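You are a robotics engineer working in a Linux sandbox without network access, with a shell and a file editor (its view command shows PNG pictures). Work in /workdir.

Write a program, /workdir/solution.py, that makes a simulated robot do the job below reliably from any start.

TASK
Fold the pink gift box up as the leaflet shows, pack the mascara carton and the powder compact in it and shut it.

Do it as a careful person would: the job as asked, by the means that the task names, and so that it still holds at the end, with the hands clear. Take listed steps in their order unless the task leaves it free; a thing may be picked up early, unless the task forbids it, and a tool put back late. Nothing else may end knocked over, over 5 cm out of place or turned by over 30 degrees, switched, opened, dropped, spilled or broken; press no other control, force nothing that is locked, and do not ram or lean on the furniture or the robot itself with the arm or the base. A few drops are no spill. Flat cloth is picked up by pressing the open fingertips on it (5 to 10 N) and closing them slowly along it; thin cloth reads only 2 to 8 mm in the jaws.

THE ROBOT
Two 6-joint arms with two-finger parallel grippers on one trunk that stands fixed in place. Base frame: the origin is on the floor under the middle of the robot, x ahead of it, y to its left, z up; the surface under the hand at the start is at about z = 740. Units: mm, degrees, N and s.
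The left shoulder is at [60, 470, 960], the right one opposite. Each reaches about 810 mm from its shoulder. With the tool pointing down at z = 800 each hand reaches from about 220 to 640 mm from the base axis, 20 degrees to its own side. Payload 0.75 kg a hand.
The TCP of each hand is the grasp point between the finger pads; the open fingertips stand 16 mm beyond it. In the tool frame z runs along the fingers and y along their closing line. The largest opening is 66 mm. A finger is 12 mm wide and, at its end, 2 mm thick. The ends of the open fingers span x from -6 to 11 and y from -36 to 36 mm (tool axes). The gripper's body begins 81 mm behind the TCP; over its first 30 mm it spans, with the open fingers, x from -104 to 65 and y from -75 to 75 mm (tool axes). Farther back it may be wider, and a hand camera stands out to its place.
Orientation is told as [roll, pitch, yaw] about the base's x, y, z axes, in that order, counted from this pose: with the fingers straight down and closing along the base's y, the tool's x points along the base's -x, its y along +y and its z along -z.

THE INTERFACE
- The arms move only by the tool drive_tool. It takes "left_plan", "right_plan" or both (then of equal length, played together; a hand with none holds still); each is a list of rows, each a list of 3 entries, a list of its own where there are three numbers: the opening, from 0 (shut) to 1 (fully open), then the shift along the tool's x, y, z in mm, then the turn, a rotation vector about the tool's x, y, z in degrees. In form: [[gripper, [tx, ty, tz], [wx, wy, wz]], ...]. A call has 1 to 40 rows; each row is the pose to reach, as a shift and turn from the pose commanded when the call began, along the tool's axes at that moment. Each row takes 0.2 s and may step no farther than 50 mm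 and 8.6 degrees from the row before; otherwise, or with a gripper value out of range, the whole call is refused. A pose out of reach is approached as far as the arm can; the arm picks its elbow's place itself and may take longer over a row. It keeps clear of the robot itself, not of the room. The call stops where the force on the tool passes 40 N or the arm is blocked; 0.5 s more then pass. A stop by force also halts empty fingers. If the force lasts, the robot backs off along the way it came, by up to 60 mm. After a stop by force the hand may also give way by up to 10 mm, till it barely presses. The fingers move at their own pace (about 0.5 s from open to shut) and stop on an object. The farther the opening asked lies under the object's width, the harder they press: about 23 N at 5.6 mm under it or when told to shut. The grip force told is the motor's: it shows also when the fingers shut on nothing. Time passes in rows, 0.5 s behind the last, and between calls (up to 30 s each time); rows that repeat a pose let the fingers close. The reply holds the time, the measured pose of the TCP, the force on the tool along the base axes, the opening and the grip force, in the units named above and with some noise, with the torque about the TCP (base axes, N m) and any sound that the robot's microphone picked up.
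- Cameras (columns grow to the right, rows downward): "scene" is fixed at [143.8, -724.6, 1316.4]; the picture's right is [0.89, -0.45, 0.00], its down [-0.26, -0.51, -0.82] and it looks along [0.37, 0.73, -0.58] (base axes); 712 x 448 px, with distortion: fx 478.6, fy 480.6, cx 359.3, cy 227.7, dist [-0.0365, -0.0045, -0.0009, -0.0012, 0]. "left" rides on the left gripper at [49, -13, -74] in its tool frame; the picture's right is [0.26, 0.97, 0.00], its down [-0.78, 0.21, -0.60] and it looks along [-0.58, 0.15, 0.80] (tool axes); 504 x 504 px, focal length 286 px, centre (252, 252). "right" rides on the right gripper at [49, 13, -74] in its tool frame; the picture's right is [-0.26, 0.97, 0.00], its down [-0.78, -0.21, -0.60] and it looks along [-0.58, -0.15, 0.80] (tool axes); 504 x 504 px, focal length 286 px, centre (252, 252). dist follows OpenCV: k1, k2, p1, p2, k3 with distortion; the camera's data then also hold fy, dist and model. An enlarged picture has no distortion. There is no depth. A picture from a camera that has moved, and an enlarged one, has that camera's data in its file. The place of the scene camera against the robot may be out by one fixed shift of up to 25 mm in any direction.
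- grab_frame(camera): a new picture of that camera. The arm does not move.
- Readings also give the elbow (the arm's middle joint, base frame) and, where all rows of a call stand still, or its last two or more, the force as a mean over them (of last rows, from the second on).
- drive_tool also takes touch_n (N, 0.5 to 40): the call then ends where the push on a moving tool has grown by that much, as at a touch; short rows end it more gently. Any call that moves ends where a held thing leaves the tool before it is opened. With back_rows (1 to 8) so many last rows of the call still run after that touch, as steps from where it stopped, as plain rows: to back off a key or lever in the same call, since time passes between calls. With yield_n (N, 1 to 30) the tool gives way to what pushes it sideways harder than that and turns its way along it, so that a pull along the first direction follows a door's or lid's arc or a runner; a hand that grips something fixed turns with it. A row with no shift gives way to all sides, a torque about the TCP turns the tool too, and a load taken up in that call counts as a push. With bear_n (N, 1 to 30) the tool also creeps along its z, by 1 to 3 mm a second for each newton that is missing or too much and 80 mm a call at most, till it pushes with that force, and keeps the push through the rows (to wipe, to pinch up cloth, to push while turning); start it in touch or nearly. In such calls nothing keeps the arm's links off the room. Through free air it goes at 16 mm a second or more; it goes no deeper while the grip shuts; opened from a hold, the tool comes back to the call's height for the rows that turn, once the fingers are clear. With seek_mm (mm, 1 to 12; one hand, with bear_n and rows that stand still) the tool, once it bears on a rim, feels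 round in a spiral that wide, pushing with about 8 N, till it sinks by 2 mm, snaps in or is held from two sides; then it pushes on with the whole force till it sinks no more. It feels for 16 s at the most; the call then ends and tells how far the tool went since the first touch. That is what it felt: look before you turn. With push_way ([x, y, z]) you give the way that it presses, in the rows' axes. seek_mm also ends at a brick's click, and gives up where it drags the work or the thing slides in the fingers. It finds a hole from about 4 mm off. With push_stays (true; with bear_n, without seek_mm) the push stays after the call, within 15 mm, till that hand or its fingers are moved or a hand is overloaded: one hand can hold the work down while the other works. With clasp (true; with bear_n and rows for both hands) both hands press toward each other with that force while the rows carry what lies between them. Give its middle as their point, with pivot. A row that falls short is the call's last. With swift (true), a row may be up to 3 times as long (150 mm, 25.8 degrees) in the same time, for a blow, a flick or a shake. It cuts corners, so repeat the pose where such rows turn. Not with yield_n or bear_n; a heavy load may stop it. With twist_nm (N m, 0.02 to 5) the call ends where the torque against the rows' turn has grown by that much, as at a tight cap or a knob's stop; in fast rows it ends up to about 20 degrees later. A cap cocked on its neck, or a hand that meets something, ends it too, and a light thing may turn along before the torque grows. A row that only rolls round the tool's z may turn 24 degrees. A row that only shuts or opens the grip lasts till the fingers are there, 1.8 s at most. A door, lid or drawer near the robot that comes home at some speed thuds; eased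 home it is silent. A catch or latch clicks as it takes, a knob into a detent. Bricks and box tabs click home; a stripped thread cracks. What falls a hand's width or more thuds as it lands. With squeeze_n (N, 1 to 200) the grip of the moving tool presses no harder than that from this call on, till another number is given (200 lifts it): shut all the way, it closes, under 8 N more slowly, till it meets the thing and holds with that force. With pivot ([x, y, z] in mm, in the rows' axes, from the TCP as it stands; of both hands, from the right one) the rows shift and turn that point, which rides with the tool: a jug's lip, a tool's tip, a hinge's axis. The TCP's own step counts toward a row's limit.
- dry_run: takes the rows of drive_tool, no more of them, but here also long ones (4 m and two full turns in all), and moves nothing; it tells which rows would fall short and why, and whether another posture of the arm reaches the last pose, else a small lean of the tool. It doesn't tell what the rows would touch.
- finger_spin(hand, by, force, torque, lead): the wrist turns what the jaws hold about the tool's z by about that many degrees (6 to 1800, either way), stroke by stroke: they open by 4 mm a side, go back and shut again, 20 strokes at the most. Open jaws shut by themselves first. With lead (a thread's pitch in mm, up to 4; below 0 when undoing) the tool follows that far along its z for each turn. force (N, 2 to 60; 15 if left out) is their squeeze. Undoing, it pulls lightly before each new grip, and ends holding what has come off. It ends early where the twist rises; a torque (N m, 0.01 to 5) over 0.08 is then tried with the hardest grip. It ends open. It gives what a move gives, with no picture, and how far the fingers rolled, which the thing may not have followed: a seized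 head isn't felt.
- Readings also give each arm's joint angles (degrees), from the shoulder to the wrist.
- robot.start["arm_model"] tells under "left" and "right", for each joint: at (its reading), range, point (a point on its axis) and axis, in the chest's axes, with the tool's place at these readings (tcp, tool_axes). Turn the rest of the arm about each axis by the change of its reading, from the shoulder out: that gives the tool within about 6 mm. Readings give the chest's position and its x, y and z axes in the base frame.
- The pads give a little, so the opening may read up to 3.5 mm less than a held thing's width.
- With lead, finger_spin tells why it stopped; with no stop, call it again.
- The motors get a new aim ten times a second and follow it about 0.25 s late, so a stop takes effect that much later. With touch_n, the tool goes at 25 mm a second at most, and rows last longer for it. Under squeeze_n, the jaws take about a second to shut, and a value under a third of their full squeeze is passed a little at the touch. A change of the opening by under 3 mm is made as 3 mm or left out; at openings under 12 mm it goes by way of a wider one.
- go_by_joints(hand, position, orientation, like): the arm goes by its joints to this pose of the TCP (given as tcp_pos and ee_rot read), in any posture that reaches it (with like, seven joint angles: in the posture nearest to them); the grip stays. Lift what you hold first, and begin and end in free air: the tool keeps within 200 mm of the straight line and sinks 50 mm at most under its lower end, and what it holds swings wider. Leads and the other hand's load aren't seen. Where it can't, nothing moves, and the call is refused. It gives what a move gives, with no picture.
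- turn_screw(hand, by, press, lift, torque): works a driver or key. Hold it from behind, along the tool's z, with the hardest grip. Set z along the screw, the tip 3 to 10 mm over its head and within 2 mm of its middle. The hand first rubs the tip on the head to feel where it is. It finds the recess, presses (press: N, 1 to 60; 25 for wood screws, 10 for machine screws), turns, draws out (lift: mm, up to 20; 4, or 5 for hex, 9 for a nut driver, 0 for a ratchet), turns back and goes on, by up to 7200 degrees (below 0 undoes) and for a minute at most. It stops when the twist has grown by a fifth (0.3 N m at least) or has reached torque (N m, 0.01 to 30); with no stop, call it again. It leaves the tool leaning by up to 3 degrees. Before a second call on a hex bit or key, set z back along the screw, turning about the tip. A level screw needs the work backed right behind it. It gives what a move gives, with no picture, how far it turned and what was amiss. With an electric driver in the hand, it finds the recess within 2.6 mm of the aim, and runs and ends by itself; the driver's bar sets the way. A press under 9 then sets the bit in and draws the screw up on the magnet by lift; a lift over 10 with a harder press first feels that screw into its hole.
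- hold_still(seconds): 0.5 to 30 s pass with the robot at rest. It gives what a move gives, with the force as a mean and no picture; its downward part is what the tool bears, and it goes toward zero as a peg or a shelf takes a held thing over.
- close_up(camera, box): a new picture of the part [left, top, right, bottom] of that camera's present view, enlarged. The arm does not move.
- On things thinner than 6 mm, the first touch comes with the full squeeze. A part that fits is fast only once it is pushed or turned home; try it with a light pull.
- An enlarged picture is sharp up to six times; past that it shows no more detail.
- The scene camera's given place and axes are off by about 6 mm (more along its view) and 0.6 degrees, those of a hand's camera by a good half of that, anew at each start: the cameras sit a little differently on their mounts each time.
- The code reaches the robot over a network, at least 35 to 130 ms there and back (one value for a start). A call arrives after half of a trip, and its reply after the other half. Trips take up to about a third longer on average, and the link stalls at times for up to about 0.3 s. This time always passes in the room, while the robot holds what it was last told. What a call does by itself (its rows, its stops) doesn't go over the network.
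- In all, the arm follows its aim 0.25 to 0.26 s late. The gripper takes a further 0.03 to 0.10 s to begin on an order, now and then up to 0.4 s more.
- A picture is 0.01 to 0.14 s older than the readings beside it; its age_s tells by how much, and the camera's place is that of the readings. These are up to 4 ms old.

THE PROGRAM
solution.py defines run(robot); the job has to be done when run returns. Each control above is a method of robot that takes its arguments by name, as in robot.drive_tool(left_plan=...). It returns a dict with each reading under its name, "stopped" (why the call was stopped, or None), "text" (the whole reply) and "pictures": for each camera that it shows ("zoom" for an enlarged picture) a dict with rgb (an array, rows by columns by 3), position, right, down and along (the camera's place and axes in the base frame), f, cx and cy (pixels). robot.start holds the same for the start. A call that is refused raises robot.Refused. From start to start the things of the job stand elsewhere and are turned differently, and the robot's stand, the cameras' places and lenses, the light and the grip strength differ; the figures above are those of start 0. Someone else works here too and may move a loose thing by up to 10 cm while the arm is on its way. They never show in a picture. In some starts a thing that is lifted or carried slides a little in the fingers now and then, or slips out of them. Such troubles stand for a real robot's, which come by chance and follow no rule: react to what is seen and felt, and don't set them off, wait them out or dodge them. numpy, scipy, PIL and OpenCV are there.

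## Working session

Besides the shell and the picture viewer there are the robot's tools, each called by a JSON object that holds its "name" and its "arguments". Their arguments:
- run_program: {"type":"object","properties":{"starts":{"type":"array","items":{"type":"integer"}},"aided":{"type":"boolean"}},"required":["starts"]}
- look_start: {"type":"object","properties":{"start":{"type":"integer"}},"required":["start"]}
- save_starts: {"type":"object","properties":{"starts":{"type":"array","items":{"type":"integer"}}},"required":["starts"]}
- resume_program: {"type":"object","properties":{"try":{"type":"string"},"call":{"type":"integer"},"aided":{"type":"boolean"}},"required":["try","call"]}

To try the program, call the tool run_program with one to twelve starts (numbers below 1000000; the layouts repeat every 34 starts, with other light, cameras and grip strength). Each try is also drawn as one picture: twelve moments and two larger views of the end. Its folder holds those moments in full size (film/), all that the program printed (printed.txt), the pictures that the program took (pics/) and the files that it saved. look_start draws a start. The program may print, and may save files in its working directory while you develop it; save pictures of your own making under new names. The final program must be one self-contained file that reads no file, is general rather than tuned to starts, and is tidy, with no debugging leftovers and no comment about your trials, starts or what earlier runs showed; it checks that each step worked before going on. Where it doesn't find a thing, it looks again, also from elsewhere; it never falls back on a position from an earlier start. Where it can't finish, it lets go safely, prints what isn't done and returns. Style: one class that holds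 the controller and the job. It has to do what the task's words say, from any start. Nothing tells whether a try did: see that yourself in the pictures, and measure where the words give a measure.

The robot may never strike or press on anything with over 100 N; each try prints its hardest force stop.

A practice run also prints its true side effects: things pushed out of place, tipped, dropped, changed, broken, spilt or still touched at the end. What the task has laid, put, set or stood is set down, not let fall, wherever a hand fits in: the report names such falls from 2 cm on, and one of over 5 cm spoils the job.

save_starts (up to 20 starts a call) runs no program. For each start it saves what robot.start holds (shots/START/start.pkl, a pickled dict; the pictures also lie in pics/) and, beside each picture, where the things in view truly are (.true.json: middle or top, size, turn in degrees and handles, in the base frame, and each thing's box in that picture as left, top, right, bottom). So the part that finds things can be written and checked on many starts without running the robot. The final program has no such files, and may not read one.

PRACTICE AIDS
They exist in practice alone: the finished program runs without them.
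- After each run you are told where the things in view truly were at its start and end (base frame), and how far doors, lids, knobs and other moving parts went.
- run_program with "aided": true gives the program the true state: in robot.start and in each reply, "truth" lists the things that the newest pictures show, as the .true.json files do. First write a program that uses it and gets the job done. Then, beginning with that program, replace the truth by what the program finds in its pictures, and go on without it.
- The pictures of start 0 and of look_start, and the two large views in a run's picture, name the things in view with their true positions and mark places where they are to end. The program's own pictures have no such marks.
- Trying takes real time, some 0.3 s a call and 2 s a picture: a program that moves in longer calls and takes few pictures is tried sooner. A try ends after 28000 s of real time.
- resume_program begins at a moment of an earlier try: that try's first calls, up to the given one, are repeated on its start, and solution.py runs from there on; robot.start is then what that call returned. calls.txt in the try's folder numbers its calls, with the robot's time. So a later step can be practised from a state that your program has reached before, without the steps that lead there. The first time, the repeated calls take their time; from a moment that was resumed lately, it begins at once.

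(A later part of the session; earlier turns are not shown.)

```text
The box is folded, packed and shut.

start 179: the program ran to its end; ended at 964 s after 435 calls; force stops 0; side effects: none; picture: runs/074_start179/film.png
truly, at the start (base frame, mm): pink gift box middle [426.0, -69.0, 741.0], turned 177.0 degrees; mascara carton middle [526.0, 228.0, 749.0], turned 96.0 degrees; pink gift box inside top [426.0, -70.0, 743.0], turned 177.0 degrees; powder compact middle [295.0, 199.0, 749.0], turned -154.0 degrees; pink gift box right side middle [317.0, -63.0, 741.0], turned to -0.0 degrees (shut 90.0, open 0.0); gold flat bead middle [406.0, 360.0, 750.0], turned -90.0 degrees; pink gift box right front ear middle [321.0, 29.0, 741.0], turned to -0.0 degrees (shut 90.0, open 0.0); pink gift box right back ear middle [312.0, -156.0, 741.0], turned to 0.0 degrees (shut 90.0, open 0.0); yellow square bead middle [456.0, 360.0, 752.0], turned -90.0 degrees; pink gift box front wall middle [430.0, 26.0, 741.0], turned to -0.0 degrees (shut 90.0, open 0.0); teal round bead middle [406.0, 410.0, 753.0], turned -90.0 degrees; pink gift box back wall middle [421.0, -163.0, 741.0], turned to -0.0 degrees (shut 90.0, open 0.0); pink gift box wall top middle [432.0, 56.0, 741.0], turned to -0.0 degrees (shut 90.0, open 0.0); white round bead middle [456.0, 410.0, 753.0], turned -90.0 degrees; pink square bead middle [506.0, 360.0, 752.0], turned -90.0 degrees; pink gift box inner wall middle [433.0, 87.0, 741.0], turned to -0.0 degrees (shut 90.0, open 0.0)
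truly, at the end (base frame, mm): pink gift box inside top [396.0, -4.0, 743.0], turned -179.0 degrees; gold flat bead middle [406.0, 360.0, 750.0], turned -90.0 degrees; teal round bead middle [406.0, 410.0, 753.0], turned -90.0 degrees; yellow square bead middle [456.0, 360.0, 752.0], turned -90.0 degrees; pink gift box wall top middle [395.0, 61.0, 797.0], turned to 87.2 degrees (shut 90.0, open 0.0); white round bead middle [456.0, 410.0, 753.0], turned -90.0 degrees; pink gift box back wall middle [396.0, -70.0, 769.0], turned to 87.8 degrees (shut 90.0, open 0.0); pink gift box front wall middle [395.0, 64.0, 769.0], turned to 89.5 degrees (shut 90.0, open 0.0); pink square bead middle [506.0, 360.0, 752.0], turned -90.0 degrees; pink gift box inner wall middle [395.0, 57.0, 770.0], turned to 92.0 degrees (shut 90.0, open 0.0); pink gift box lid flap middle [395.0, 53.0, 770.0], turned to 86.0 degrees (shut 90.0, open 0.0); charm ring middle [506.0, 410.0, 762.0], turned -90.0 degrees; teal bottle cap middle [381.0, -515.0, 758.0], turned -90.0 degrees; pink gift box lid middle [396.0, -10.0, 795.0], turned to 93.8 degrees (shut 90.0, open 0.0); pink gift box right lid wing middle [320.0, -8.0, 774.0], turned to 95.1 degrees (shut 90.0, open 0.0); charm pin middle [476.0, 510.0, 813.0], turned -90.0 degrees
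truly, parts that move: pink gift box right side turns from 90 (shut) to 0 (open) degrees: -0 at the start, -0 to 158.5 on the way, 91.2 at the end; pink gift box right front ear turns from 90 (shut) to 0 (open) degrees: -0 at the start, -70.4 to 150.4 on the way, 89.6 at the end; pink gift box right back ear turns from 90 (shut) to 0 (open) degrees: 0 at the start, -70.3 to 149.1 on the way, 89.5 at the end; pink gift box front wall turns from 90 (shut) to 0 (open) degrees: -0 at the start, -0 to 90.4 on the way, 89.5 at the end; pink gift box back wall turns from 90 (shut) to 0 (open) degrees: -0 at the start, -0.6 to 90.5 on the way, 87.8 at the end; pink gift box wall top turns from 90 (shut) to 0 (open) degrees: -0 at the start, -0 to 98.5 on the way, 87.2 at the end; pink gift box inner wall turns from 90 (shut) to 0 (open) degrees: -0 at the start, -0.5 to 107.5 on the way, 92 at the end; pink gift box right lid wing turns from 90 (shut) to 0 (open) degrees: 0 at the start, 0 to 162.8 on the way, 95.1 at the end
The box is folded, packed and shut.

start 180: the program ran to its end; ended at 1196 s after 521 calls; force stops 0; side effects: none; picture: runs/074_start180/film.png
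truly, at the start (base frame, mm): pink gift box middle [364.0, -10.0, 741.0], turned -154.0 degrees; mascara carton middle [563.0, 194.0, 749.0], turned -50.0 degrees; pink gift box inside top [365.0, -11.0, 743.0], turned -154.0 degrees; powder compact middle [306.0, 202.0, 749.0], turned -104.0 degrees; yellow square bead middle [456.0, 410.0, 752.0], turned -90.0 degrees; gold flat bead middle [406.0, 410.0, 750.0], turned -90.0 degrees; pink square bead middle [506.0, 410.0, 752.0], turned -90.0 degrees; pink gift box back wall middle [405.0, -95.0, 741.0], turned to -0.0 degrees (shut 90.0, open 0.0); white round bead middle [456.0, 460.0, 753.0], turned -90.0 degrees; pink gift box right side middle [266.0, -57.0, 741.0], turned to -0.0 degrees (shut 90.0, open 0.0); teal round bead middle [406.0, 460.0, 753.0], turned -90.0 degrees; charm ring middle [506.0, 460.0, 762.0], turned -90.0 degrees; pink gift box right back ear middle [306.0, -140.0, 741.0], turned to 0.0 degrees (shut 90.0, open 0.0); pink gift box front wall middle [323.0, 75.0, 741.0], turned to -0.0 degrees (shut 90.0, open 0.0); pink gift box left front ear middle [422.0, 121.0, 741.0], turned to -0.0 degrees (shut 90.0, open 0.0); pink gift box left side middle [463.0, 37.0, 741.0], turned to -0.0 degrees (shut 90.0, open 0.0)
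truly, at the end (base frame, mm): pink gift box middle [387.0, 0.0, 741.0], turned 179.0 degrees; pink gift box inside top [387.0, -2.0, 743.0], turned 179.0 degrees; gold flat bead middle [406.0, 410.0, 750.0], turned -90.0 degrees; pink gift box wall top middle [388.0, 63.0, 797.0], turned to 85.0 degrees (shut 90.0, open 0.0); teal bottle cap middle [381.0, -465.0, 758.0], turned -90.0 degrees; yellow square bead middle [456.0, 410.0, 752.0], turned -90.0 degrees; pink gift box front wall middle [388.0, 67.0, 769.0], turned to 89.5 degrees (shut 90.0, open 0.0); teal round bead middle [406.0, 460.0, 753.0], turned -90.0 degrees; pink gift box back wall middle [386.0, -68.0, 769.0], turned to 87.8 degrees (shut 90.0, open 0.0); pink gift box inner wall middle [388.0, 59.0, 770.0], turned to 94.2 degrees (shut 90.0, open 0.0); pink gift box lid flap middle [388.0, 55.0, 770.0], turned to 85.9 degrees (shut 90.0, open 0.0); purple bottle cap middle [446.0, -465.0, 758.0], turned -90.0 degrees; white round bead middle [456.0, 460.0, 753.0], turned -90.0 degrees; pink square bead middle [506.0, 410.0, 752.0], turned -90.0 degrees; pink gift box lid middle [387.0, -7.0, 795.0], turned to 94.0 degrees (shut 90.0, open 0.0); purple perfume bottle middle [381.0, -535.0, 771.0], turned -90.0 degrees
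truly, parts that move: pink gift box back wall turns from 90 (shut) to 0 (open) degrees: -0 at the start, -0.8 to 90.5 on the way, 87.8 at the end; pink gift box right side turns from 90 (shut) to 0 (open) degrees: -0 at the start, -0 to 158.3 on the way, 91 at the end; pink gift box right back ear turns from 90 (shut) to 0 (open) degrees: 0 at the start, -69.8 to 151.3 on the way, 89.5 at the end; pink gift box front wall turns from 90 (shut) to 0 (open) degrees: -0 at the start, -0 to 90.4 on the way, 89.5 at the end; pink gift box left front ear turns from 90 (shut) to 0 (open) degrees: -0 at the start, -75.3 to 154.5 on the way, 89.6 at the end; pink gift box left side turns from 90 (shut) to 0 (open) degrees: -0 at the start, -0 to 160.1 on the way, 91 at the end; pink gift box right front ear turns from 90 (shut) to 0 (open) degrees: -0 at the start, -69.9 to 148.9 on the way, 89.6 at the end; pink gift box inner wall turns from 90 (shut) to 0 (open) degrees: -0 at the start, -0 to 109.8 on the way, 94.2 at the end
The box is folded, packed and shut.

start 181: the program ran to its end; ended at 1005 s after 443 calls; force stops 0; side effects: none; picture: runs/074_start181/film.png
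truly, at the start (base frame, mm): pink gift box middle [367.0, 7.0, 741.0], turned -168.0 degrees; mascara carton middle [564.0, 183.0, 749.0], turned -96.0 degrees; pink gift box inside top [367.0, 6.0, 743.0], turned -168.0 degrees; powder compact middle [363.0, 240.0, 749.0], turned -178.0 degrees; pink gift box right side middle [260.0, -15.0, 741.0], turned to -0.0 degrees (shut 90.0, open 0.0); pink gift box right back ear middle [279.0, -106.0, 741.0], turned to 0.0 degrees (shut 90.0, open 0.0); pink gift box right front ear middle [241.0, 76.0, 741.0], turned to -0.0 degrees (shut 90.0, open 0.0); pink gift box back wall middle [386.0, -85.0, 741.0], turned to -0.0 degrees (shut 90.0, open 0.0); pink gift box front wall middle [348.0, 100.0, 741.0], turned to -0.0 degrees (shut 90.0, open 0.0); yellow square bead middle [406.0, 410.0, 752.0], turned -90.0 degrees; pink square bead middle [456.0, 410.0, 752.0], turned -90.0 degrees; white round bead middle [406.0, 460.0, 753.0], turned -90.0 degrees; gold flat bead middle [356.0, 410.0, 750.0], turned -90.0 degrees; charm ring middle [456.0, 460.0, 762.0], turned -90.0 degrees; pink gift box wall top middle [341.0, 130.0, 741.0], turned to -0.0 degrees (shut 90.0, open 0.0); teal round bead middle [356.0, 460.0, 753.0], turned -90.0 degrees
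truly, at the end (base frame, mm): pink gift box middle [387.0, 2.0, 741.0], turned -179.0 degrees; pink gift box inside top [387.0, 0.0, 743.0], turned -179.0 degrees; gold flat bead middle [356.0, 410.0, 750.0], turned -90.0 degrees; yellow square bead middle [406.0, 410.0, 752.0], turned -90.0 degrees; teal bottle cap middle [331.0, -465.0, 758.0], turned -90.0 degrees; pink gift box wall top middle [386.0, 66.0, 797.0], turned to 82.4 degrees (shut 90.0, open 0.0); teal round bead middle [356.0, 460.0, 753.0], turned -90.0 degrees; purple bottle cap middle [396.0, -465.0, 758.0], turned -90.0 degrees; pink square bead middle [456.0, 410.0, 752.0], turned -90.0 degrees; pink gift box front wall middle [386.0, 69.0, 769.0], turned to 89.5 degrees (shut 90.0, open 0.0); white round bead middle [406.0, 460.0, 753.0], turned -90.0 degrees; pink gift box inner wall middle [386.0, 62.0, 770.0], turned to 96.8 degrees (shut 90.0, open 0.0); pink gift box back wall middle [388.0, -65.0, 769.0], turned to 87.9 degrees (shut 90.0, open 0.0); pink gift box lid flap middle [386.0, 57.0, 768.0], turned to 85.1 degrees (shut 90.0, open 0.0); charm ring middle [456.0, 460.0, 762.0], turned -90.0 degrees; pink bottle cap middle [461.0, -465.0, 758.0], turned -90.0 degrees
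truly, parts that move: pink gift box right side turns from 90 (shut) to 0 (open) degrees: -0 at the start, -0 to 158.9 on the way, 91.3 at the end; pink gift box right back ear turns from 90 (shut) to 0 (open) degrees: 0 at the start, -71.6 to 152.1 on the way, 89.5 at the end; pink gift box right front ear turns from 90 (shut) to 0 (open) degrees: -0 at the start, -71.6 to 147.2 on the way, 89.6 at the end; pink gift box back wall turns from 90 (shut) to 0 (open) degrees: -0 at the start, -0.6 to 90.5 on the way, 87.9 at the end; pink gift box front wall turns from 90 (shut) to 0 (open) degrees: -0 at the start, -0 to 90.4 on the way, 89.5 at the end; pink gift box wall top turns from 90 (shut) to 0 (open) degrees: -0 at the start, -0 to 98.4 on the way, 82.4 at the end; pink gift box inner wall turns from 90 (shut) to 0 (open) degrees: -0 at the start, -0 to 108.2 on the way, 96.8 at the end; pink gift box right lid wing turns from 90 (shut) to 0 (open) degrees: 0 at the start, 0 to 162.9 on the way, 95.8 at the end
The box is folded, packed and shut.

start 184: the program ran to its end; ended at 1036 s after 465 calls; force stops 0; side effects: none; picture: runs/074_start184/film.png
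truly, at the start (base frame, mm): pink gift box middle [423.0, -16.0, 741.0], turned 178.0 degrees; mascara carton middle [563.0, 203.0, 749.0], turned 37.0 degrees; pink gift box inside top [423.0, -17.0, 743.0], turned 178.0 degrees; powder compact middle [384.0, 242.0, 749.0], turned 50.0 degrees; pink perfume bottle middle [396.0, -535.0, 771.0], turned -90.0 degrees; purple perfume bottle middle [331.0, -535.0, 771.0], turned -90.0 degrees; teal perfume bottle middle [461.0, -535.0, 771.0], turned -90.0 degrees; purple bottle cap middle [396.0, -465.0, 758.0], turned -90.0 degrees; teal bottle cap middle [331.0, -465.0, 758.0], turned -90.0 degrees; pink bottle cap middle [461.0, -465.0, 758.0], turned -90.0 degrees; pink gift box inner wall middle [427.0, 140.0, 741.0], turned to -0.0 degrees (shut 90.0, open 0.0); pink gift box wall top middle [426.0, 109.0, 741.0], turned to -0.0 degrees (shut 90.0, open 0.0); pink gift box right front ear middle [316.0, 80.0, 741.0], turned to -0.0 degrees (shut 90.0, open 0.0); pink gift box front wall middle [425.0, 79.0, 741.0], turned to -0.0 degrees (shut 90.0, open 0.0); gold flat bead middle [356.0, 410.0, 750.0], turned -90.0 degrees; yellow square bead middle [406.0, 410.0, 752.0], turned -90.0 degrees
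truly, at the end (base frame, mm): pink gift box middle [387.0, 7.0, 741.0], turned -178.0 degrees; pink gift box inside top [387.0, 5.0, 743.0], turned -178.0 degrees; gold flat bead middle [356.0, 410.0, 750.0], turned -90.0 degrees; yellow square bead middle [406.0, 410.0, 752.0], turned -90.0 degrees; teal bottle cap middle [331.0, -465.0, 758.0], turned -90.0 degrees; pink gift box wall top middle [385.0, 70.0, 797.0], turned to 88.0 degrees (shut 90.0, open 0.0); teal round bead middle [356.0, 460.0, 753.0], turned -90.0 degrees; pink square bead middle [456.0, 410.0, 752.0], turned -90.0 degrees; purple bottle cap middle [396.0, -465.0, 758.0], turned -90.0 degrees; white round bead middle [406.0, 460.0, 753.0], turned -90.0 degrees; pink gift box front wall middle [385.0, 74.0, 769.0], turned to 89.5 degrees (shut 90.0, open 0.0); pink gift box back wall middle [390.0, -61.0, 769.0], turned to 87.8 degrees (shut 90.0, open 0.0); pink gift box inner wall middle [385.0, 67.0, 770.0], turned to 91.2 degrees (shut 90.0, open 0.0); pink gift box lid flap middle [386.0, 62.0, 769.0], turned to 85.6 degrees (shut 90.0, open 0.0); charm ring middle [456.0, 460.0, 762.0], turned -90.0 degrees; pink bottle cap middle [461.0, -465.0, 758.0], turned -90.0 degrees
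truly, parts that move: pink gift box inner wall turns from 90 (shut) to 0 (open) degrees: -0 at the start, -0.8 to 107.7 on the way, 91.2 at the end; pink gift box wall top turns from 90 (shut) to 0 (open) degrees: -0 at the start, -0 to 98.7 on the way, 88 at the end; pink gift box right front ear turns from 90 (shut) to 0 (open) degrees: -0 at the start, -68.4 to 151 on the way, 89.6 at the end; pink gift box front wall turns from 90 (shut) to 0 (open) degrees: -0 at the start, -0 to 90.4 on the way, 89.5 at the end; pink gift box right lid wing turns from 90 (shut) to 0 (open) degrees: 0 at the start, 0 to 161.3 on the way, 94.6 at the end; pink gift box lid flap turns from 90 (shut) to 0 (open) degrees: 0 at the start, 0 to 109.5 on the way, 85.6 at the end; pink gift box lid turns from 90 (shut) to 0 (open) degrees: -0 at the start, -0.2 to 94.2 on the way, 94.2 at the end; pink gift box right back ear turns from 90 (shut) to 0 (open) degrees: 0 at the start, -68.4 to 150.2 on the way, 89.5 at the end
The box is folded, packed and shut.

start 186: the program ran to its end; ended at 1131 s after 500 calls; force stops 0; side effects: none; picture: runs/074_start186/film.png
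truly, at the start (base frame, mm): pink gift box middle [461.0, -134.0, 741.0], turned -155.0 degrees; mascara carton middle [528.0, 122.0, 749.0], turned -138.0 degrees; pink gift box inside top [462.0, -135.0, 743.0], turned -155.0 degrees; powder compact middle [361.0, 73.0, 749.0], turned -166.0 degrees; pink gift box right side middle [362.0, -179.0, 741.0], turned to -0.0 degrees (shut 90.0, open 0.0); pink gift box right back ear middle [401.0, -263.0, 741.0], turned to 0.0 degrees (shut 90.0, open 0.0); pink gift box right front ear middle [323.0, -95.0, 741.0], turned to -0.0 degrees (shut 90.0, open 0.0); pink gift box back wall middle [501.0, -219.0, 741.0], turned to -0.0 degrees (shut 90.0, open 0.0); pink gift box right lid wing middle [451.0, -343.0, 741.0], turned to 0.0 degrees (shut 90.0, open 0.0); pink gift box front wall middle [422.0, -48.0, 741.0], turned to -0.0 degrees (shut 90.0, open 0.0); pink gift box inner wall middle [396.0, 8.0, 741.0], turned to -0.0 degrees (shut 90.0, open 0.0); pink gift box lid middle [538.0, -300.0, 741.0], turned to -0.0 degrees (shut 90.0, open 0.0); pink gift box wall top middle [409.0, -20.0, 741.0], turned to -0.0 degrees (shut 90.0, open 0.0); pink gift box left side middle [560.0, -88.0, 741.0], turned to -0.0 degrees (shut 90.0, open 0.0); pink gift box left back ear middle [599.0, -172.0, 741.0], turned to 0.0 degrees (shut 90.0, open 0.0); gold flat bead middle [456.0, 310.0, 750.0], turned -90.0 degrees
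truly, at the end (base frame, mm): pink gift box middle [399.0, 0.0, 741.0], turned -179.0 degrees; gold flat bead middle [456.0, 310.0, 750.0], turned -90.0 degrees; teal round bead middle [456.0, 360.0, 753.0], turned -90.0 degrees; pink gift box wall top middle [397.0, 63.0, 797.0], turned to 87.3 degrees (shut 90.0, open 0.0); pink gift box right back ear middle [349.0, -65.0, 768.0], turned to 89.5 degrees (shut 90.0, open 0.0); yellow square bead middle [506.0, 310.0, 752.0], turned -90.0 degrees; pink gift box back wall middle [400.0, -68.0, 769.0], turned to 87.8 degrees (shut 90.0, open 0.0); white round bead middle [506.0, 360.0, 753.0], turned -90.0 degrees; pink gift box front wall middle [397.0, 67.0, 769.0], turned to 89.5 degrees (shut 90.0, open 0.0); pink gift box inner wall middle [398.0, 60.0, 770.0], turned to 92.0 degrees (shut 90.0, open 0.0); pink gift box lid flap middle [398.0, 55.0, 771.0], turned to 86.4 degrees (shut 90.0, open 0.0); pink gift box lid middle [399.0, -7.0, 795.0], turned to 93.4 degrees (shut 90.0, open 0.0); pink square bead middle [556.0, 310.0, 752.0], turned -90.0 degrees; pink gift box right lid wing middle [324.0, -6.0, 775.0], turned to 96.4 degrees (shut 90.0, open 0.0); charm ring middle [556.0, 360.0, 762.0], turned -90.0 degrees; charm pin middle [526.0, 460.0, 813.0], turned -90.0 degrees
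truly, parts that move: pink gift box right side turns from 90 (shut) to 0 (open) degrees: -0 at the start, -0 to 158.6 on the way, 91.3 at the end; pink gift box right back ear turns from 90 (shut) to 0 (open) degrees: 0 at the start, -70.5 to 149.5 on the way, 89.5 at the end; pink gift box right front ear turns from 90 (shut) to 0 (open) degrees: -0 at the start, -70.6 to 145.6 on the way, 89.6 at the end; pink gift box back wall turns from 90 (shut) to 0 (open) degrees: -0 at the start, -0.9 to 90.5 on the way, 87.8 at the end; pink gift box right lid wing turns from 90 (shut) to 0 (open) degrees: 0 at the start, 0 to 164.3 on the way, 96.4 at the end; pink gift box front wall turns from 90 (shut) to 0 (open) degrees: -0 at the start, -0 to 90.4 on the way, 89.5 at the end; pink gift box inner wall turns from 90 (shut) to 0 (open) degrees: -0 at the start, -0.6 to 108.3 on the way, 92 at the end; pink gift box lid turns from 90 (shut) to 0 (open) degrees: -0 at the start, -0.2 to 93.4 on the way, 93.4 at the end
The box is folded, packed and shut.

start 187: the program ran to its end; ended at 1093 s after 497 calls; force stops 0; side effects: none; picture: runs/074_start187/film.png
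truly, at the start (base frame, mm): pink gift box middle [466.0, -2.0, 741.0], turned 167.0 degrees; mascara carton middle [549.0, 267.0, 749.0], turned 41.0 degrees; pink gift box inside top [466.0, -3.0, 743.0], turned 167.0 degrees; powder compact middle [374.0, 318.0, 749.0], turned -116.0 degrees; pink gift box right back ear middle [339.0, -67.0, 741.0], turned to 0.0 degrees (shut 90.0, open 0.0); pink gift box right side middle [360.0, 23.0, 741.0], turned to -0.0 degrees (shut 90.0, open 0.0); pink gift box back wall middle [445.0, -94.0, 741.0], turned to -0.0 degrees (shut 90.0, open 0.0); pink gift box right lid wing middle [329.0, -161.0, 741.0], turned to 0.0 degrees (shut 90.0, open 0.0); pink gift box right front ear middle [382.0, 113.0, 741.0], turned to -0.0 degrees (shut 90.0, open 0.0); pink gift box lid middle [424.0, -180.0, 741.0], turned to -0.0 degrees (shut 90.0, open 0.0); pink gift box front wall middle [488.0, 90.0, 741.0], turned to -0.0 degrees (shut 90.0, open 0.0); pink gift box inner wall middle [502.0, 150.0, 741.0], turned to -0.0 degrees (shut 90.0, open 0.0); pink gift box wall top middle [495.0, 120.0, 741.0], turned to -0.0 degrees (shut 90.0, open 0.0); pink gift box left back ear middle [551.0, -117.0, 741.0], turned to 0.0 degrees (shut 90.0, open 0.0); gold flat bead middle [406.0, 460.0, 750.0], turned -90.0 degrees; pink gift box left side middle [573.0, -27.0, 741.0], turned to -0.0 degrees (shut 90.0, open 0.0)
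truly, at the end (base frame, mm): pink gift box middle [393.0, 1.0, 741.0], turned -179.0 degrees; teal bottle cap middle [381.0, -415.0, 758.0], turned -90.0 degrees; pink gift box wall top middle [392.0, 64.0, 797.0], turned to 89.0 degrees (shut 90.0, open 0.0); purple bottle cap middle [446.0, -415.0, 758.0], turned -90.0 degrees; purple perfume bottle middle [381.0, -485.0, 771.0], turned -90.0 degrees; gold flat bead middle [406.0, 460.0, 750.0], turned -90.0 degrees; pink gift box front wall middle [392.0, 68.0, 769.0], turned to 89.5 degrees (shut 90.0, open 0.0); pink gift box back wall middle [393.0, -67.0, 769.0], turned to 87.8 degrees (shut 90.0, open 0.0); pink gift box inner wall middle [392.0, 60.0, 769.0], turned to 90.3 degrees (shut 90.0, open 0.0); pink gift box lid flap middle [392.0, 56.0, 771.0], turned to 86.6 degrees (shut 90.0, open 0.0); yellow square bead middle [456.0, 460.0, 752.0], turned -90.0 degrees; pink bottle cap middle [511.0, -415.0, 758.0], turned -90.0 degrees; teal round bead middle [406.0, 510.0, 753.0], turned -90.0 degrees; pink gift box lid middle [393.0, -6.0, 795.0], turned to 93.2 degrees (shut 90.0, open 0.0); pink gift box right lid wing middle [318.0, -4.0, 775.0], turned to 95.5 degrees (shut 90.0, open 0.0); pink gift box right side middle [312.0, 0.0, 769.0], turned to 90.7 degrees (shut 90.0, open 0.0)
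truly, parts that move: pink gift box right back ear turns from 90 (shut) to 0 (open) degrees: 0 at the start, -60.3 to 148.3 on the way, 89.5 at the end; pink gift box right side turns from 90 (shut) to 0 (open) degrees: -0 at the start, -0 to 155.6 on the way, 90.7 at the end; pink gift box back wall turns from 90 (shut) to 0 (open) degrees: -0 at the start, -0.8 to 90.4 on the way, 87.8 at the end; pink gift box right lid wing turns from 90 (shut) to 0 (open) degrees: 0 at the start, 0 to 162.2 on the way, 95.5 at the end; pink gift box right front ear turns from 90 (shut) to 0 (open) degrees: -0 at the start, -60.4 to 148.2 on the way, 89.6 at the end; pink gift box lid turns from 90 (shut) to 0 (open) degrees: -0 at the start, -0.2 to 93.2 on the way, 93.2 at the end; pink gift box front wall turns from 90 (shut) to 0 (open) degrees: -0 at the start, -0 to 90.4 on the way, 89.5 at the end; pink gift box inner wall turns from 90 (shut) to 0 (open) degrees: -0 at the start, -0 to 110.4 on the way, 90.3 at the end
the mascara carton wasn't set down: stopped in row 5 (left hand): the held thing left the tool; the commanded pose is now the measured one
The box is folded, packed and shut.

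start 188: the program ran to its end; ended at 1059 s after 455 calls; force stops 0; side effects: none; picture: runs/074_start188/film.png
truly, at the start (base frame, mm): pink gift box middle [371.0, -96.0, 741.0], turned 179.0 degrees; mascara carton middle [414.0, 243.0, 749.0], turned 176.0 degrees; pink gift box inside top [371.0, -98.0, 743.0], turned 179.0 degrees; powder compact middle [286.0, 201.0, 749.0], turned 56.0 degrees; pink gift box right side middle [262.0, -94.0, 741.0], turned to -0.0 degrees (shut 90.0, open 0.0); pink gift box front wall middle [372.0, -2.0, 741.0], turned to -0.0 degrees (shut 90.0, open 0.0); pink gift box back wall middle [369.0, -190.0, 741.0], turned to -0.0 degrees (shut 90.0, open 0.0); pink gift box right front ear middle [263.0, -2.0, 741.0], turned to -0.0 degrees (shut 90.0, open 0.0); pink gift box right back ear middle [260.0, -187.0, 741.0], turned to 0.0 degrees (shut 90.0, open 0.0); pink gift box wall top middle [373.0, 29.0, 741.0], turned to -0.0 degrees (shut 90.0, open 0.0); pink gift box left side middle [480.0, -98.0, 741.0], turned to -0.0 degrees (shut 90.0, open 0.0); pink gift box inner wall middle [373.0, 59.0, 741.0], turned to -0.0 degrees (shut 90.0, open 0.0); pink gift box left front ear middle [481.0, -5.0, 741.0], turned to -0.0 degrees (shut 90.0, open 0.0); pink gift box left back ear middle [478.0, -190.0, 741.0], turned to 0.0 degrees (shut 90.0, open 0.0); pink gift box lid middle [368.0, -279.0, 741.0], turned to -0.0 degrees (shut 90.0, open 0.0); pink gift box right lid wing middle [271.0, -281.0, 741.0], turned to 0.0 degrees (shut 90.0, open 0.0)
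truly, at the end (base frame, mm): pink gift box middle [387.0, -1.0, 741.0], turned -179.0 degrees; pink gift box inside top [387.0, -3.0, 743.0], turned -179.0 degrees; gold flat bead middle [306.0, 410.0, 750.0], turned -90.0 degrees; yellow square bead middle [356.0, 410.0, 752.0], turned -90.0 degrees; teal bottle cap middle [281.0, -465.0, 758.0], turned -90.0 degrees; pink square bead middle [406.0, 410.0, 752.0], turned -90.0 degrees; purple bottle cap middle [346.0, -465.0, 758.0], turned -90.0 degrees; teal round bead middle [306.0, 460.0, 753.0], turned -90.0 degrees; pink gift box wall top middle [386.0, 62.0, 797.0], turned to 90.0 degrees (shut 90.0, open 0.0); white round bead middle [356.0, 460.0, 753.0], turned -90.0 degrees; pink bottle cap middle [411.0, -465.0, 758.0], turned -90.0 degrees; charm ring middle [406.0, 460.0, 762.0], turned -90.0 degrees; pink gift box front wall middle [386.0, 65.0, 769.0], turned to 89.5 degrees (shut 90.0, open 0.0); pink gift box back wall middle [388.0, -69.0, 769.0], turned to 87.8 degrees (shut 90.0, open 0.0); pink gift box inner wall middle [387.0, 58.0, 769.0], turned to 89.3 degrees (shut 90.0, open 0.0); pink gift box lid flap middle [387.0, 54.0, 770.0], turned to 85.9 degrees (shut 90.0, open 0.0)
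truly, parts that move: pink gift box right side turns from 90 (shut) to 0 (open) degrees: -0 at the start, -0 to 158.3 on the way, 91.3 at the end; pink gift box front wall turns from 90 (shut) to 0 (open) degrees: -0 at the start, -0 to 90.4 on the way, 89.5 at the end; pink gift box back wall turns from 90 (shut) to 0 (open) degrees: -0 at the start, -0.8 to 90.5 on the way, 87.8 at the end; pink gift box right front ear turns from 90 (shut) to 0 (open) degrees: -0 at the start, -69.8 to 150.3 on the way, 89.6 at the end; pink gift box right back ear turns from 90 (shut) to 0 (open) degrees: 0 at the start, -69.8 to 153.6 on the way, 89.5 at the end; pink gift box wall top turns from 90 (shut) to 0 (open) degrees: -0 at the start, -0 to 97.4 on the way, 90 at the end; pink gift box left side turns from 90 (shut) to 0 (open) degrees: -0 at the start, -0 to 159.9 on the way, 91.3 at the end; pink gift box inner wall turns from 90 (shut) to 0 (open) degrees: -0 at the start, -0 to 110 on the way, 89.3 at the end
The box is folded, packed and shut.

start 189: the program ran to its end; ended at 1011 s after 459 calls; force stops 0; side effects: none; picture: runs/074_start189/film.png
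truly, at the start (base frame, mm): pink gift box middle [479.0, -33.0, 741.0], turned 175.0 degrees; mascara carton middle [589.0, 215.0, 749.0], turned 2.0 degrees; pink gift box inside top [479.0, -35.0, 743.0], turned 175.0 degrees; powder compact middle [503.0, 199.0, 749.0], turned 49.0 degrees; pink gift box right back ear middle [363.0, -117.0, 741.0], turned to 0.0 degrees (shut 90.0, open 0.0); pink gift box right side middle [371.0, -24.0, 741.0], turned to -0.0 degrees (shut 90.0, open 0.0); pink gift box right front ear middle [378.0, 68.0, 741.0], turned to -0.0 degrees (shut 90.0, open 0.0); pink gift box right lid wing middle [368.0, -211.0, 741.0], turned to 0.0 degrees (shut 90.0, open 0.0); pink gift box back wall middle [472.0, -127.0, 741.0], turned to -0.0 degrees (shut 90.0, open 0.0); pink gift box lid middle [465.0, -216.0, 741.0], turned to -0.0 degrees (shut 90.0, open 0.0); pink gift box front wall middle [487.0, 61.0, 741.0], turned to -0.0 degrees (shut 90.0, open 0.0); pink gift box inner wall middle [492.0, 122.0, 741.0], turned to -0.0 degrees (shut 90.0, open 0.0); pink gift box wall top middle [489.0, 92.0, 741.0], turned to -0.0 degrees (shut 90.0, open 0.0); gold flat bead middle [406.0, 360.0, 750.0], turned -90.0 degrees; pink gift box lid flap middle [458.0, -300.0, 741.0], turned to 0.0 degrees (shut 90.0, open 0.0); yellow square bead middle [456.0, 360.0, 752.0], turned -90.0 degrees
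truly, at the end (base frame, mm): pink gift box middle [390.0, 0.0, 741.0], turned 180.0 degrees; pink gift box inside top [390.0, -2.0, 743.0], turned 180.0 degrees; gold flat bead middle [406.0, 360.0, 750.0], turned -90.0 degrees; teal round bead middle [406.0, 410.0, 753.0], turned -90.0 degrees; yellow square bead middle [456.0, 360.0, 752.0], turned -90.0 degrees; pink gift box wall top middle [390.0, 63.0, 796.0], turned to 90.8 degrees (shut 90.0, open 0.0); white round bead middle [456.0, 410.0, 753.0], turned -90.0 degrees; pink gift box front wall middle [390.0, 66.0, 769.0], turned to 89.5 degrees (shut 90.0, open 0.0); pink gift box back wall middle [389.0, -68.0, 769.0], turned to 87.8 degrees (shut 90.0, open 0.0); pink square bead middle [506.0, 360.0, 752.0], turned -90.0 degrees; pink gift box inner wall middle [390.0, 59.0, 769.0], turned to 88.5 degrees (shut 90.0, open 0.0); pink gift box lid flap middle [390.0, 55.0, 769.0], turned to 85.8 degrees (shut 90.0, open 0.0); charm ring middle [506.0, 410.0, 762.0], turned -90.0 degrees; teal bottle cap middle [381.0, -515.0, 758.0], turned -90.0 degrees; pink gift box lid middle [390.0, -7.0, 794.0], turned to 94.0 degrees (shut 90.0, open 0.0); pink gift box right lid wing middle [315.0, -5.0, 774.0], turned to 95.2 degrees (shut 90.0, open 0.0)
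truly, parts that move: pink gift box right back ear turns from 90 (shut) to 0 (open) degrees: 0 at the start, -71.2 to 150.4 on the way, 89.5 at the end; pink gift box right side turns from 90 (shut) to 0 (open) degrees: -0 at the start, -0 to 158.8 on the way, 91.3 at the end; pink gift box right front ear turns from 90 (shut) to 0 (open) degrees: -0 at the start, -71.3 to 151.2 on the way, 89.6 at the end; pink gift box right lid wing turns from 90 (shut) to 0 (open) degrees: 0 at the start, 0 to 162.6 on the way, 95.2 at the end; pink gift box back wall turns from 90 (shut) to 0 (open) degrees: -0 at the start, -0.9 to 90.5 on the way, 87.8 at the end; pink gift box lid turns from 90 (shut) to 0 (open) degrees: -0 at the start, -0.2 to 94 on the way, 94 at the end; pink gift box front wall turns from 90 (shut) to 0 (open) degrees: -0 at the start, -0 to 90.4 on the way, 89.5 at the end; pink gift box inner wall turns from 90 (shut) to 0 (open) degrees: -0 at the start, -0 to 110 on the way, 88.5 at the end
The box is folded, packed and shut.

start 190: the program ran to its end; ended at 1038 s after 463 calls; force stops 0; side effects: none; picture: runs/074_start190/film.png
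truly, at the start (base frame, mm): pink gift box middle [414.0, -19.0, 741.0], turned 152.0 degrees; mascara carton middle [403.0, 320.0, 749.0], turned 153.0 degrees; pink gift box inside top [413.0, -21.0, 743.0], turned 152.0 degrees; powder compact middle [276.0, 198.0, 749.0], turned -86.0 degrees; pink gift box right side middle [317.0, 32.0, 741.0], turned to -0.0 degrees (shut 90.0, open 0.0); pink gift box back wall middle [370.0, -103.0, 741.0], turned to -0.0 degrees (shut 90.0, open 0.0); pink gift box right back ear middle [275.0, -50.0, 741.0], turned to 0.0 degrees (shut 90.0, open 0.0); pink gift box front wall middle [458.0, 65.0, 741.0], turned to -0.0 degrees (shut 90.0, open 0.0); pink gift box right front ear middle [360.0, 114.0, 741.0], turned to -0.0 degrees (shut 90.0, open 0.0); yellow square bead middle [406.0, 410.0, 752.0], turned -90.0 degrees; pink gift box lid middle [329.0, -181.0, 741.0], turned to -0.0 degrees (shut 90.0, open 0.0); pink gift box right lid wing middle [241.0, -139.0, 741.0], turned to 0.0 degrees (shut 90.0, open 0.0); gold flat bead middle [356.0, 410.0, 750.0], turned -90.0 degrees; pink square bead middle [456.0, 410.0, 752.0], turned -90.0 degrees; pink gift box left side middle [511.0, -70.0, 741.0], turned to -0.0 degrees (shut 90.0, open 0.0); pink gift box left back ear middle [468.0, -152.0, 741.0], turned to 0.0 degrees (shut 90.0, open 0.0)
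truly, at the end (base frame, mm): pink gift box middle [390.0, 6.0, 741.0], turned -179.0 degrees; pink gift box inside top [390.0, 4.0, 743.0], turned -179.0 degrees; gold flat bead middle [356.0, 410.0, 750.0], turned -90.0 degrees; yellow square bead middle [406.0, 410.0, 752.0], turned -90.0 degrees; teal bottle cap middle [331.0, -465.0, 758.0], turned -90.0 degrees; pink gift box wall top middle [388.0, 69.0, 796.0], turned to 91.2 degrees (shut 90.0, open 0.0); teal round bead middle [356.0, 460.0, 753.0], turned -90.0 degrees; purple bottle cap middle [396.0, -465.0, 758.0], turned -90.0 degrees; pink square bead middle [456.0, 410.0, 752.0], turned -90.0 degrees; white round bead middle [406.0, 460.0, 753.0], turned -90.0 degrees; pink gift box front wall middle [388.0, 73.0, 769.0], turned to 89.5 degrees (shut 90.0, open 0.0); pink gift box inner wall middle [388.0, 65.0, 769.0], turned to 88.1 degrees (shut 90.0, open 0.0); pink gift box back wall middle [391.0, -62.0, 769.0], turned to 87.9 degrees (shut 90.0, open 0.0); pink gift box lid flap middle [388.0, 61.0, 769.0], turned to 85.6 degrees (shut 90.0, open 0.0); charm ring middle [456.0, 460.0, 762.0], turned -90.0 degrees; purple perfume bottle middle [331.0, -535.0, 771.0], turned -90.0 degrees
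truly, parts that move: pink gift box right side turns from 90 (shut) to 0 (open) degrees: -0 at the start, -0 to 158.2 on the way, 91.3 at the end; pink gift box back wall turns from 90 (shut) to 0 (open) degrees: -0 at the start, -0.9 to 90.5 on the way, 87.9 at the end; pink gift box right back ear turns from 90 (shut) to 0 (open) degrees: 0 at the start, -69.2 to 149.2 on the way, 89.5 at the end; pink gift box front wall turns from 90 (shut) to 0 (open) degrees: -0 at the start, -0 to 90.4 on the way, 89.5 at the end; pink gift box right front ear turns from 90 (shut) to 0 (open) degrees: -0 at the start, -69.3 to 147.7 on the way, 89.6 at the end; pink gift box lid turns from 90 (shut) to 0 (open) degrees: -0 at the start, -0.1 to 94.2 on the way, 94.2 at the end; pink gift box right lid wing turns from 90 (shut) to 0 (open) degrees: 0 at the start, 0 to 164.1 on the way, 96.2 at the end; pink gift box left side turns from 90 (shut) to 0 (open) degrees: -0 at the start, -0 to 158.9 on the way, 91.3 at the end
The box is folded, packed and shut.
```

```bash
cd /workdir && cat > dev/endm.py <<'E'
import sys,glob,cv2,numpy as np
run=sys.argv[1]
ds=sorted(glob.glob(f'/workdir/runs/{run}_start*'))
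for k,name in ((-2,'packed'),(-1,'shut')):
    ims=[]
    for d in ds:
        im=cv2.imread(sorted(glob.glob(d+'/pics/*_left.png'))[k]); im=cv2.resize(im,(420,420))
        cv2.putText(im,d.split('start')[-1],(8,28),0,0.9,(0,255,255),2); ims.append(im)
    while len(ims)%4: ims.append(ims[0]*0)
    cv2.imwrite(f'/workdir/pics/{name}_{run}.png',np.vstack([np.hstack(ims[i:i+4]) for i in range(0,len(ims),4)]))
E
python3 dev/endm.py 074; ls runs/074_start172/pics | tail -24
```

```text
427_left.json
427_left.png
429_left.json
429_left.png
432_left.json
432_left.png
438_left.json
438_left.png
445_left.json
445_left.png
447_left.json
447_left.png
449_left.json
449_left.png
454_left.json
454_left.png
462_right.json
462_right.png
465_left.json
465_left.png
491_left.json
491_left.png
514_left.json
514_left.png
```

View /workdir/pics/packed_074.png

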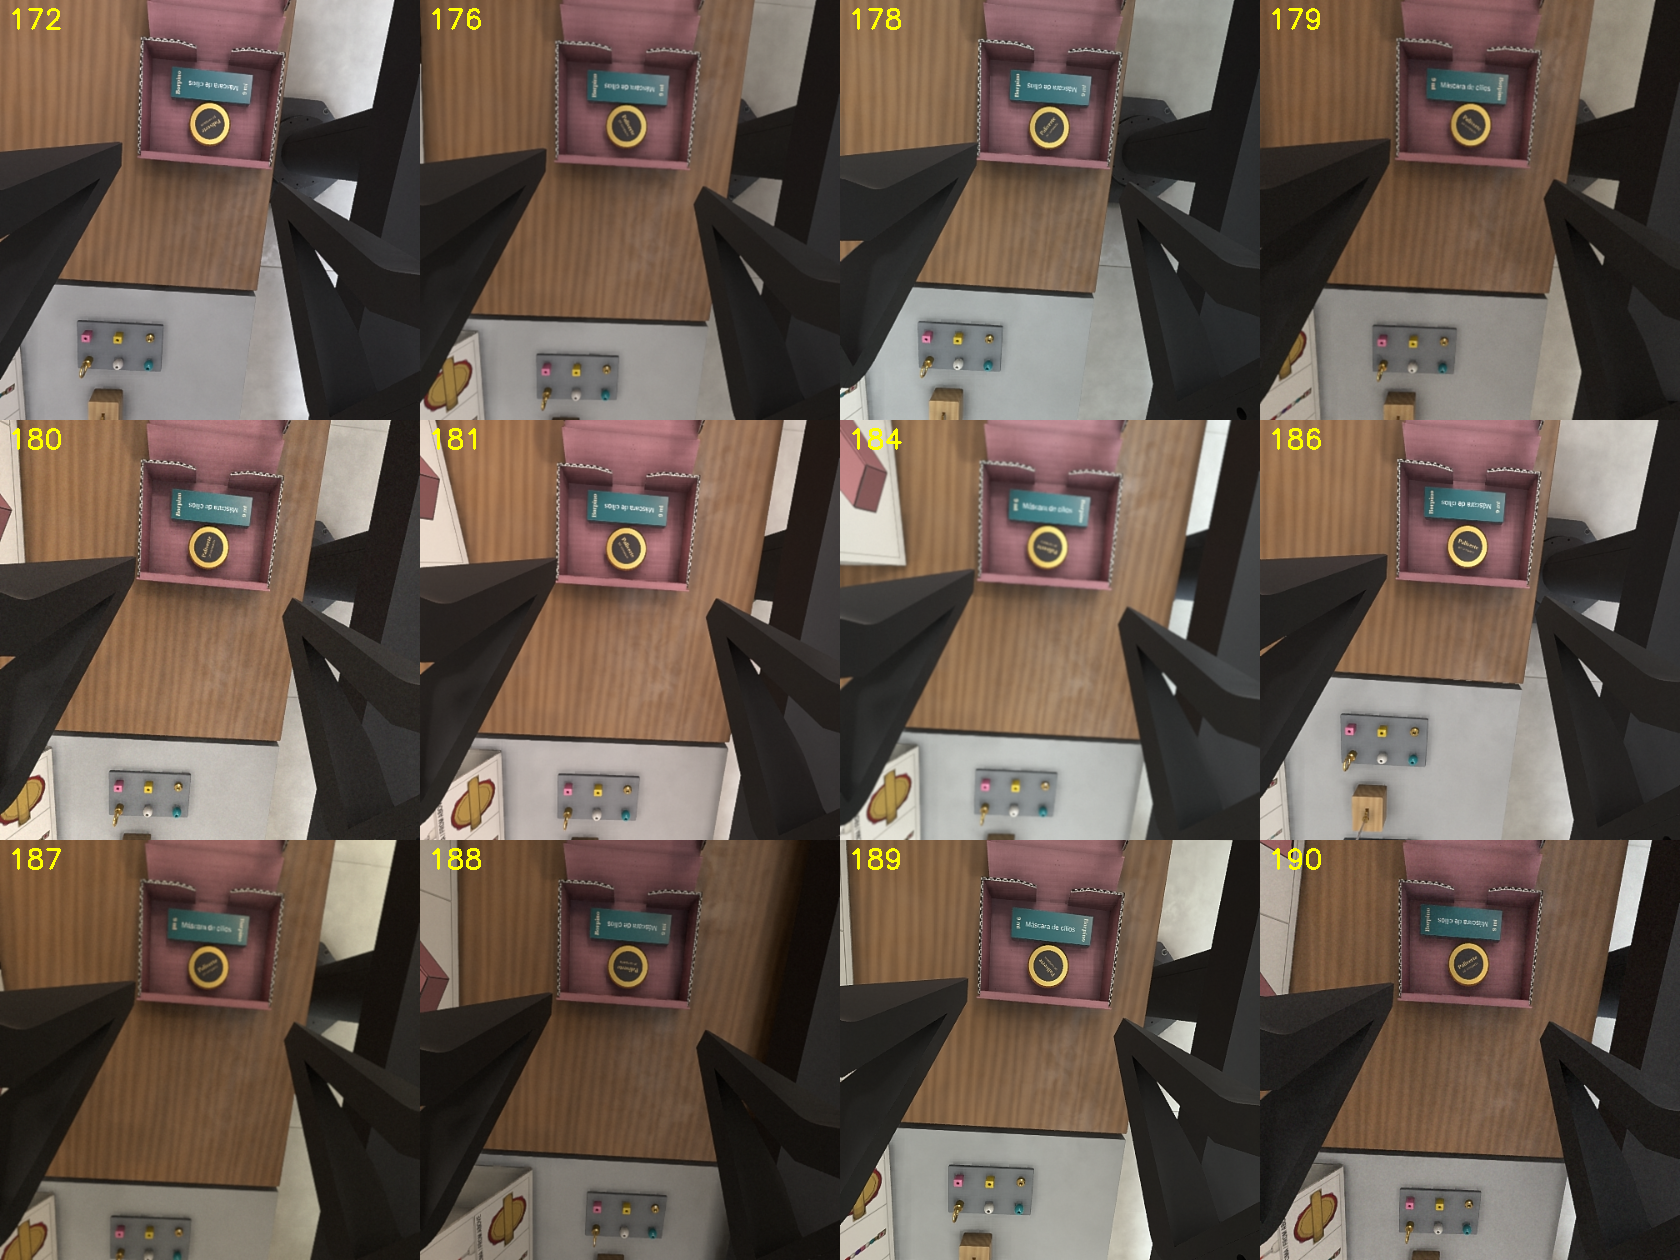

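View /workdir/pics/shut_074.png

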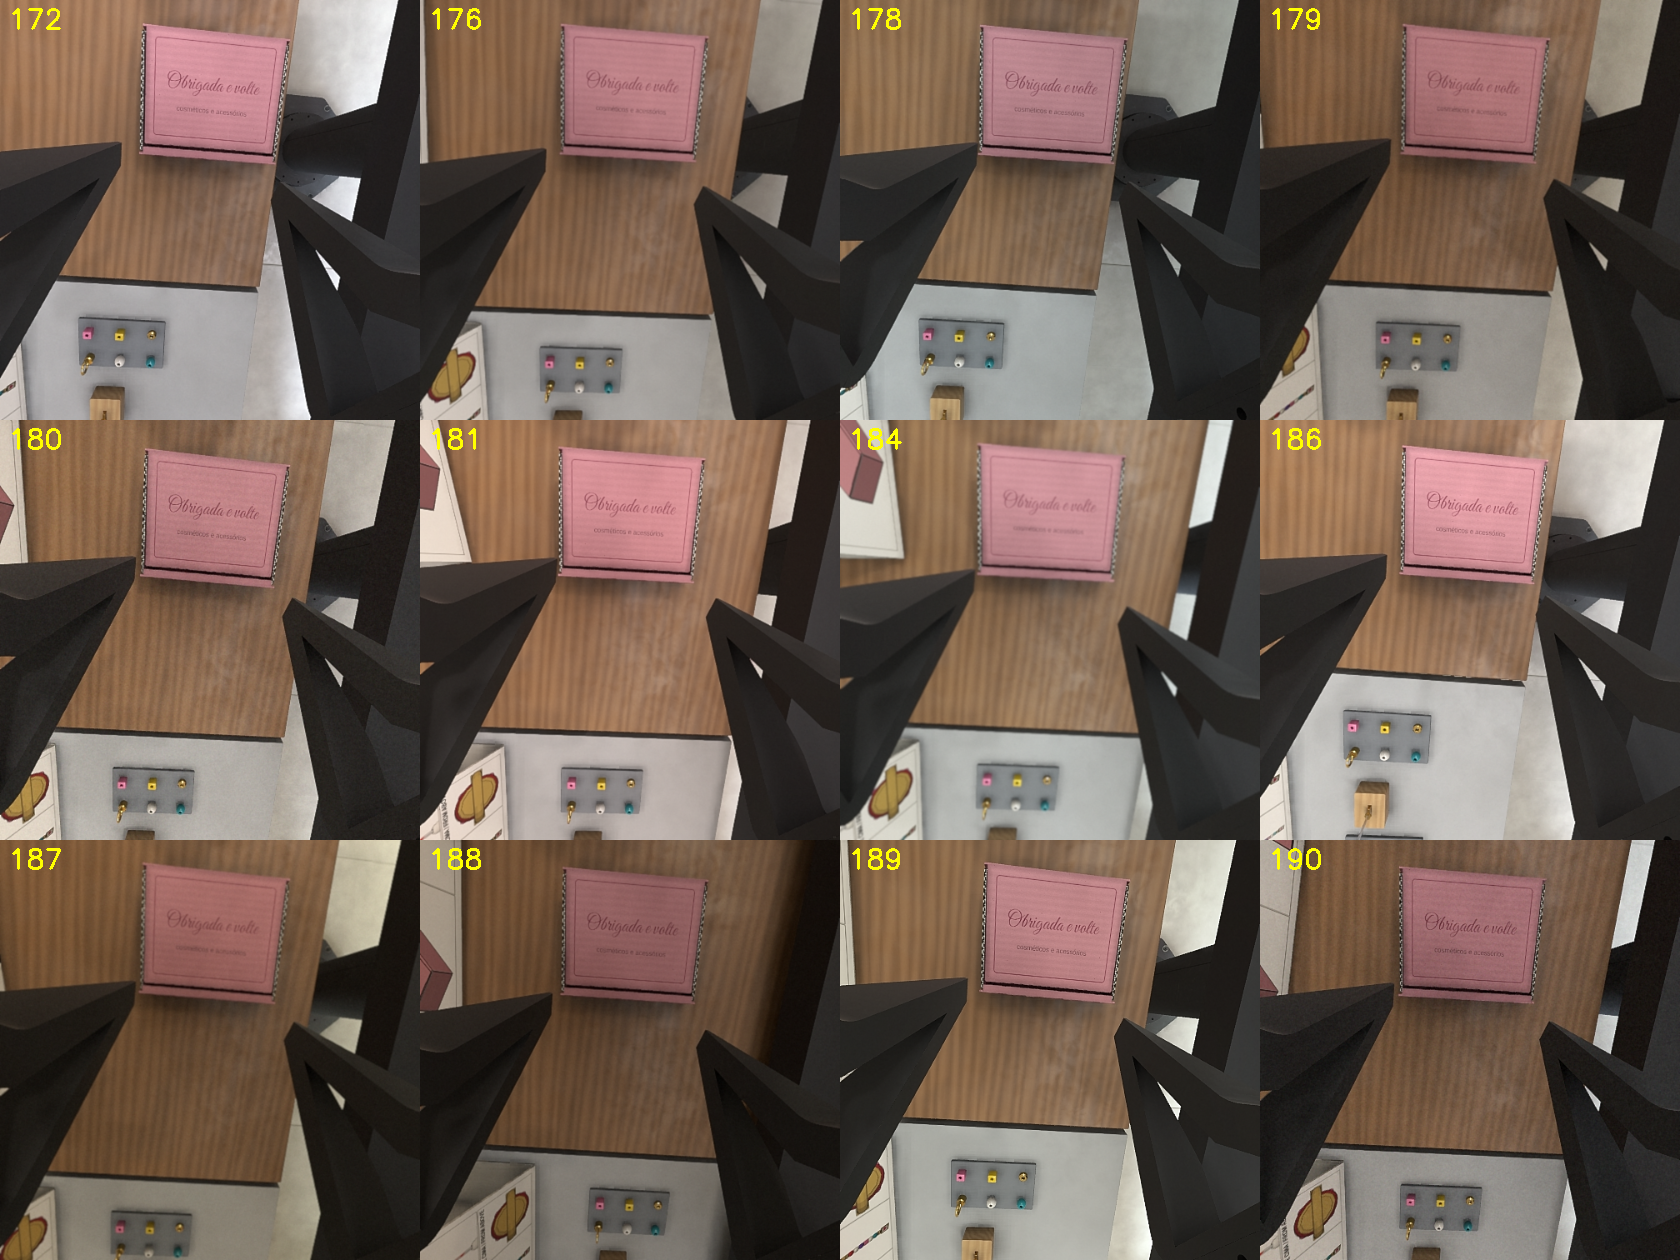

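```bash
cd /workdir && cp solution.py good_074.py && cat > dev/endz.py <<'E'
import sys,glob,cv2,numpy as np
run=sys.argv[1]
ims=[]
for d in sorted(glob.glob(f'/workdir/runs/{run}_start*')):
    im=cv2.imread(sorted(glob.glob(d+'/pics/*_left.png'))[-2])[55:205,178:328]; im=cv2.resize(im,(420,420),interpolation=cv2.INTER_CUBIC)
    cv2.putText(im,d.split('start')[-1],(8,28),0,0.9,(0,255,255),2); ims.append(im)
while len(ims)%4: ims.append(ims[0]*0)
cv2.imwrite(f'/workdir/pics/zoom_{run}.png',np.vstack([np.hstack(ims[i:i+4]) for i in range(0,len(ims),4)]))
E
python3 dev/endz.py 074
```

```text
(no output)
```

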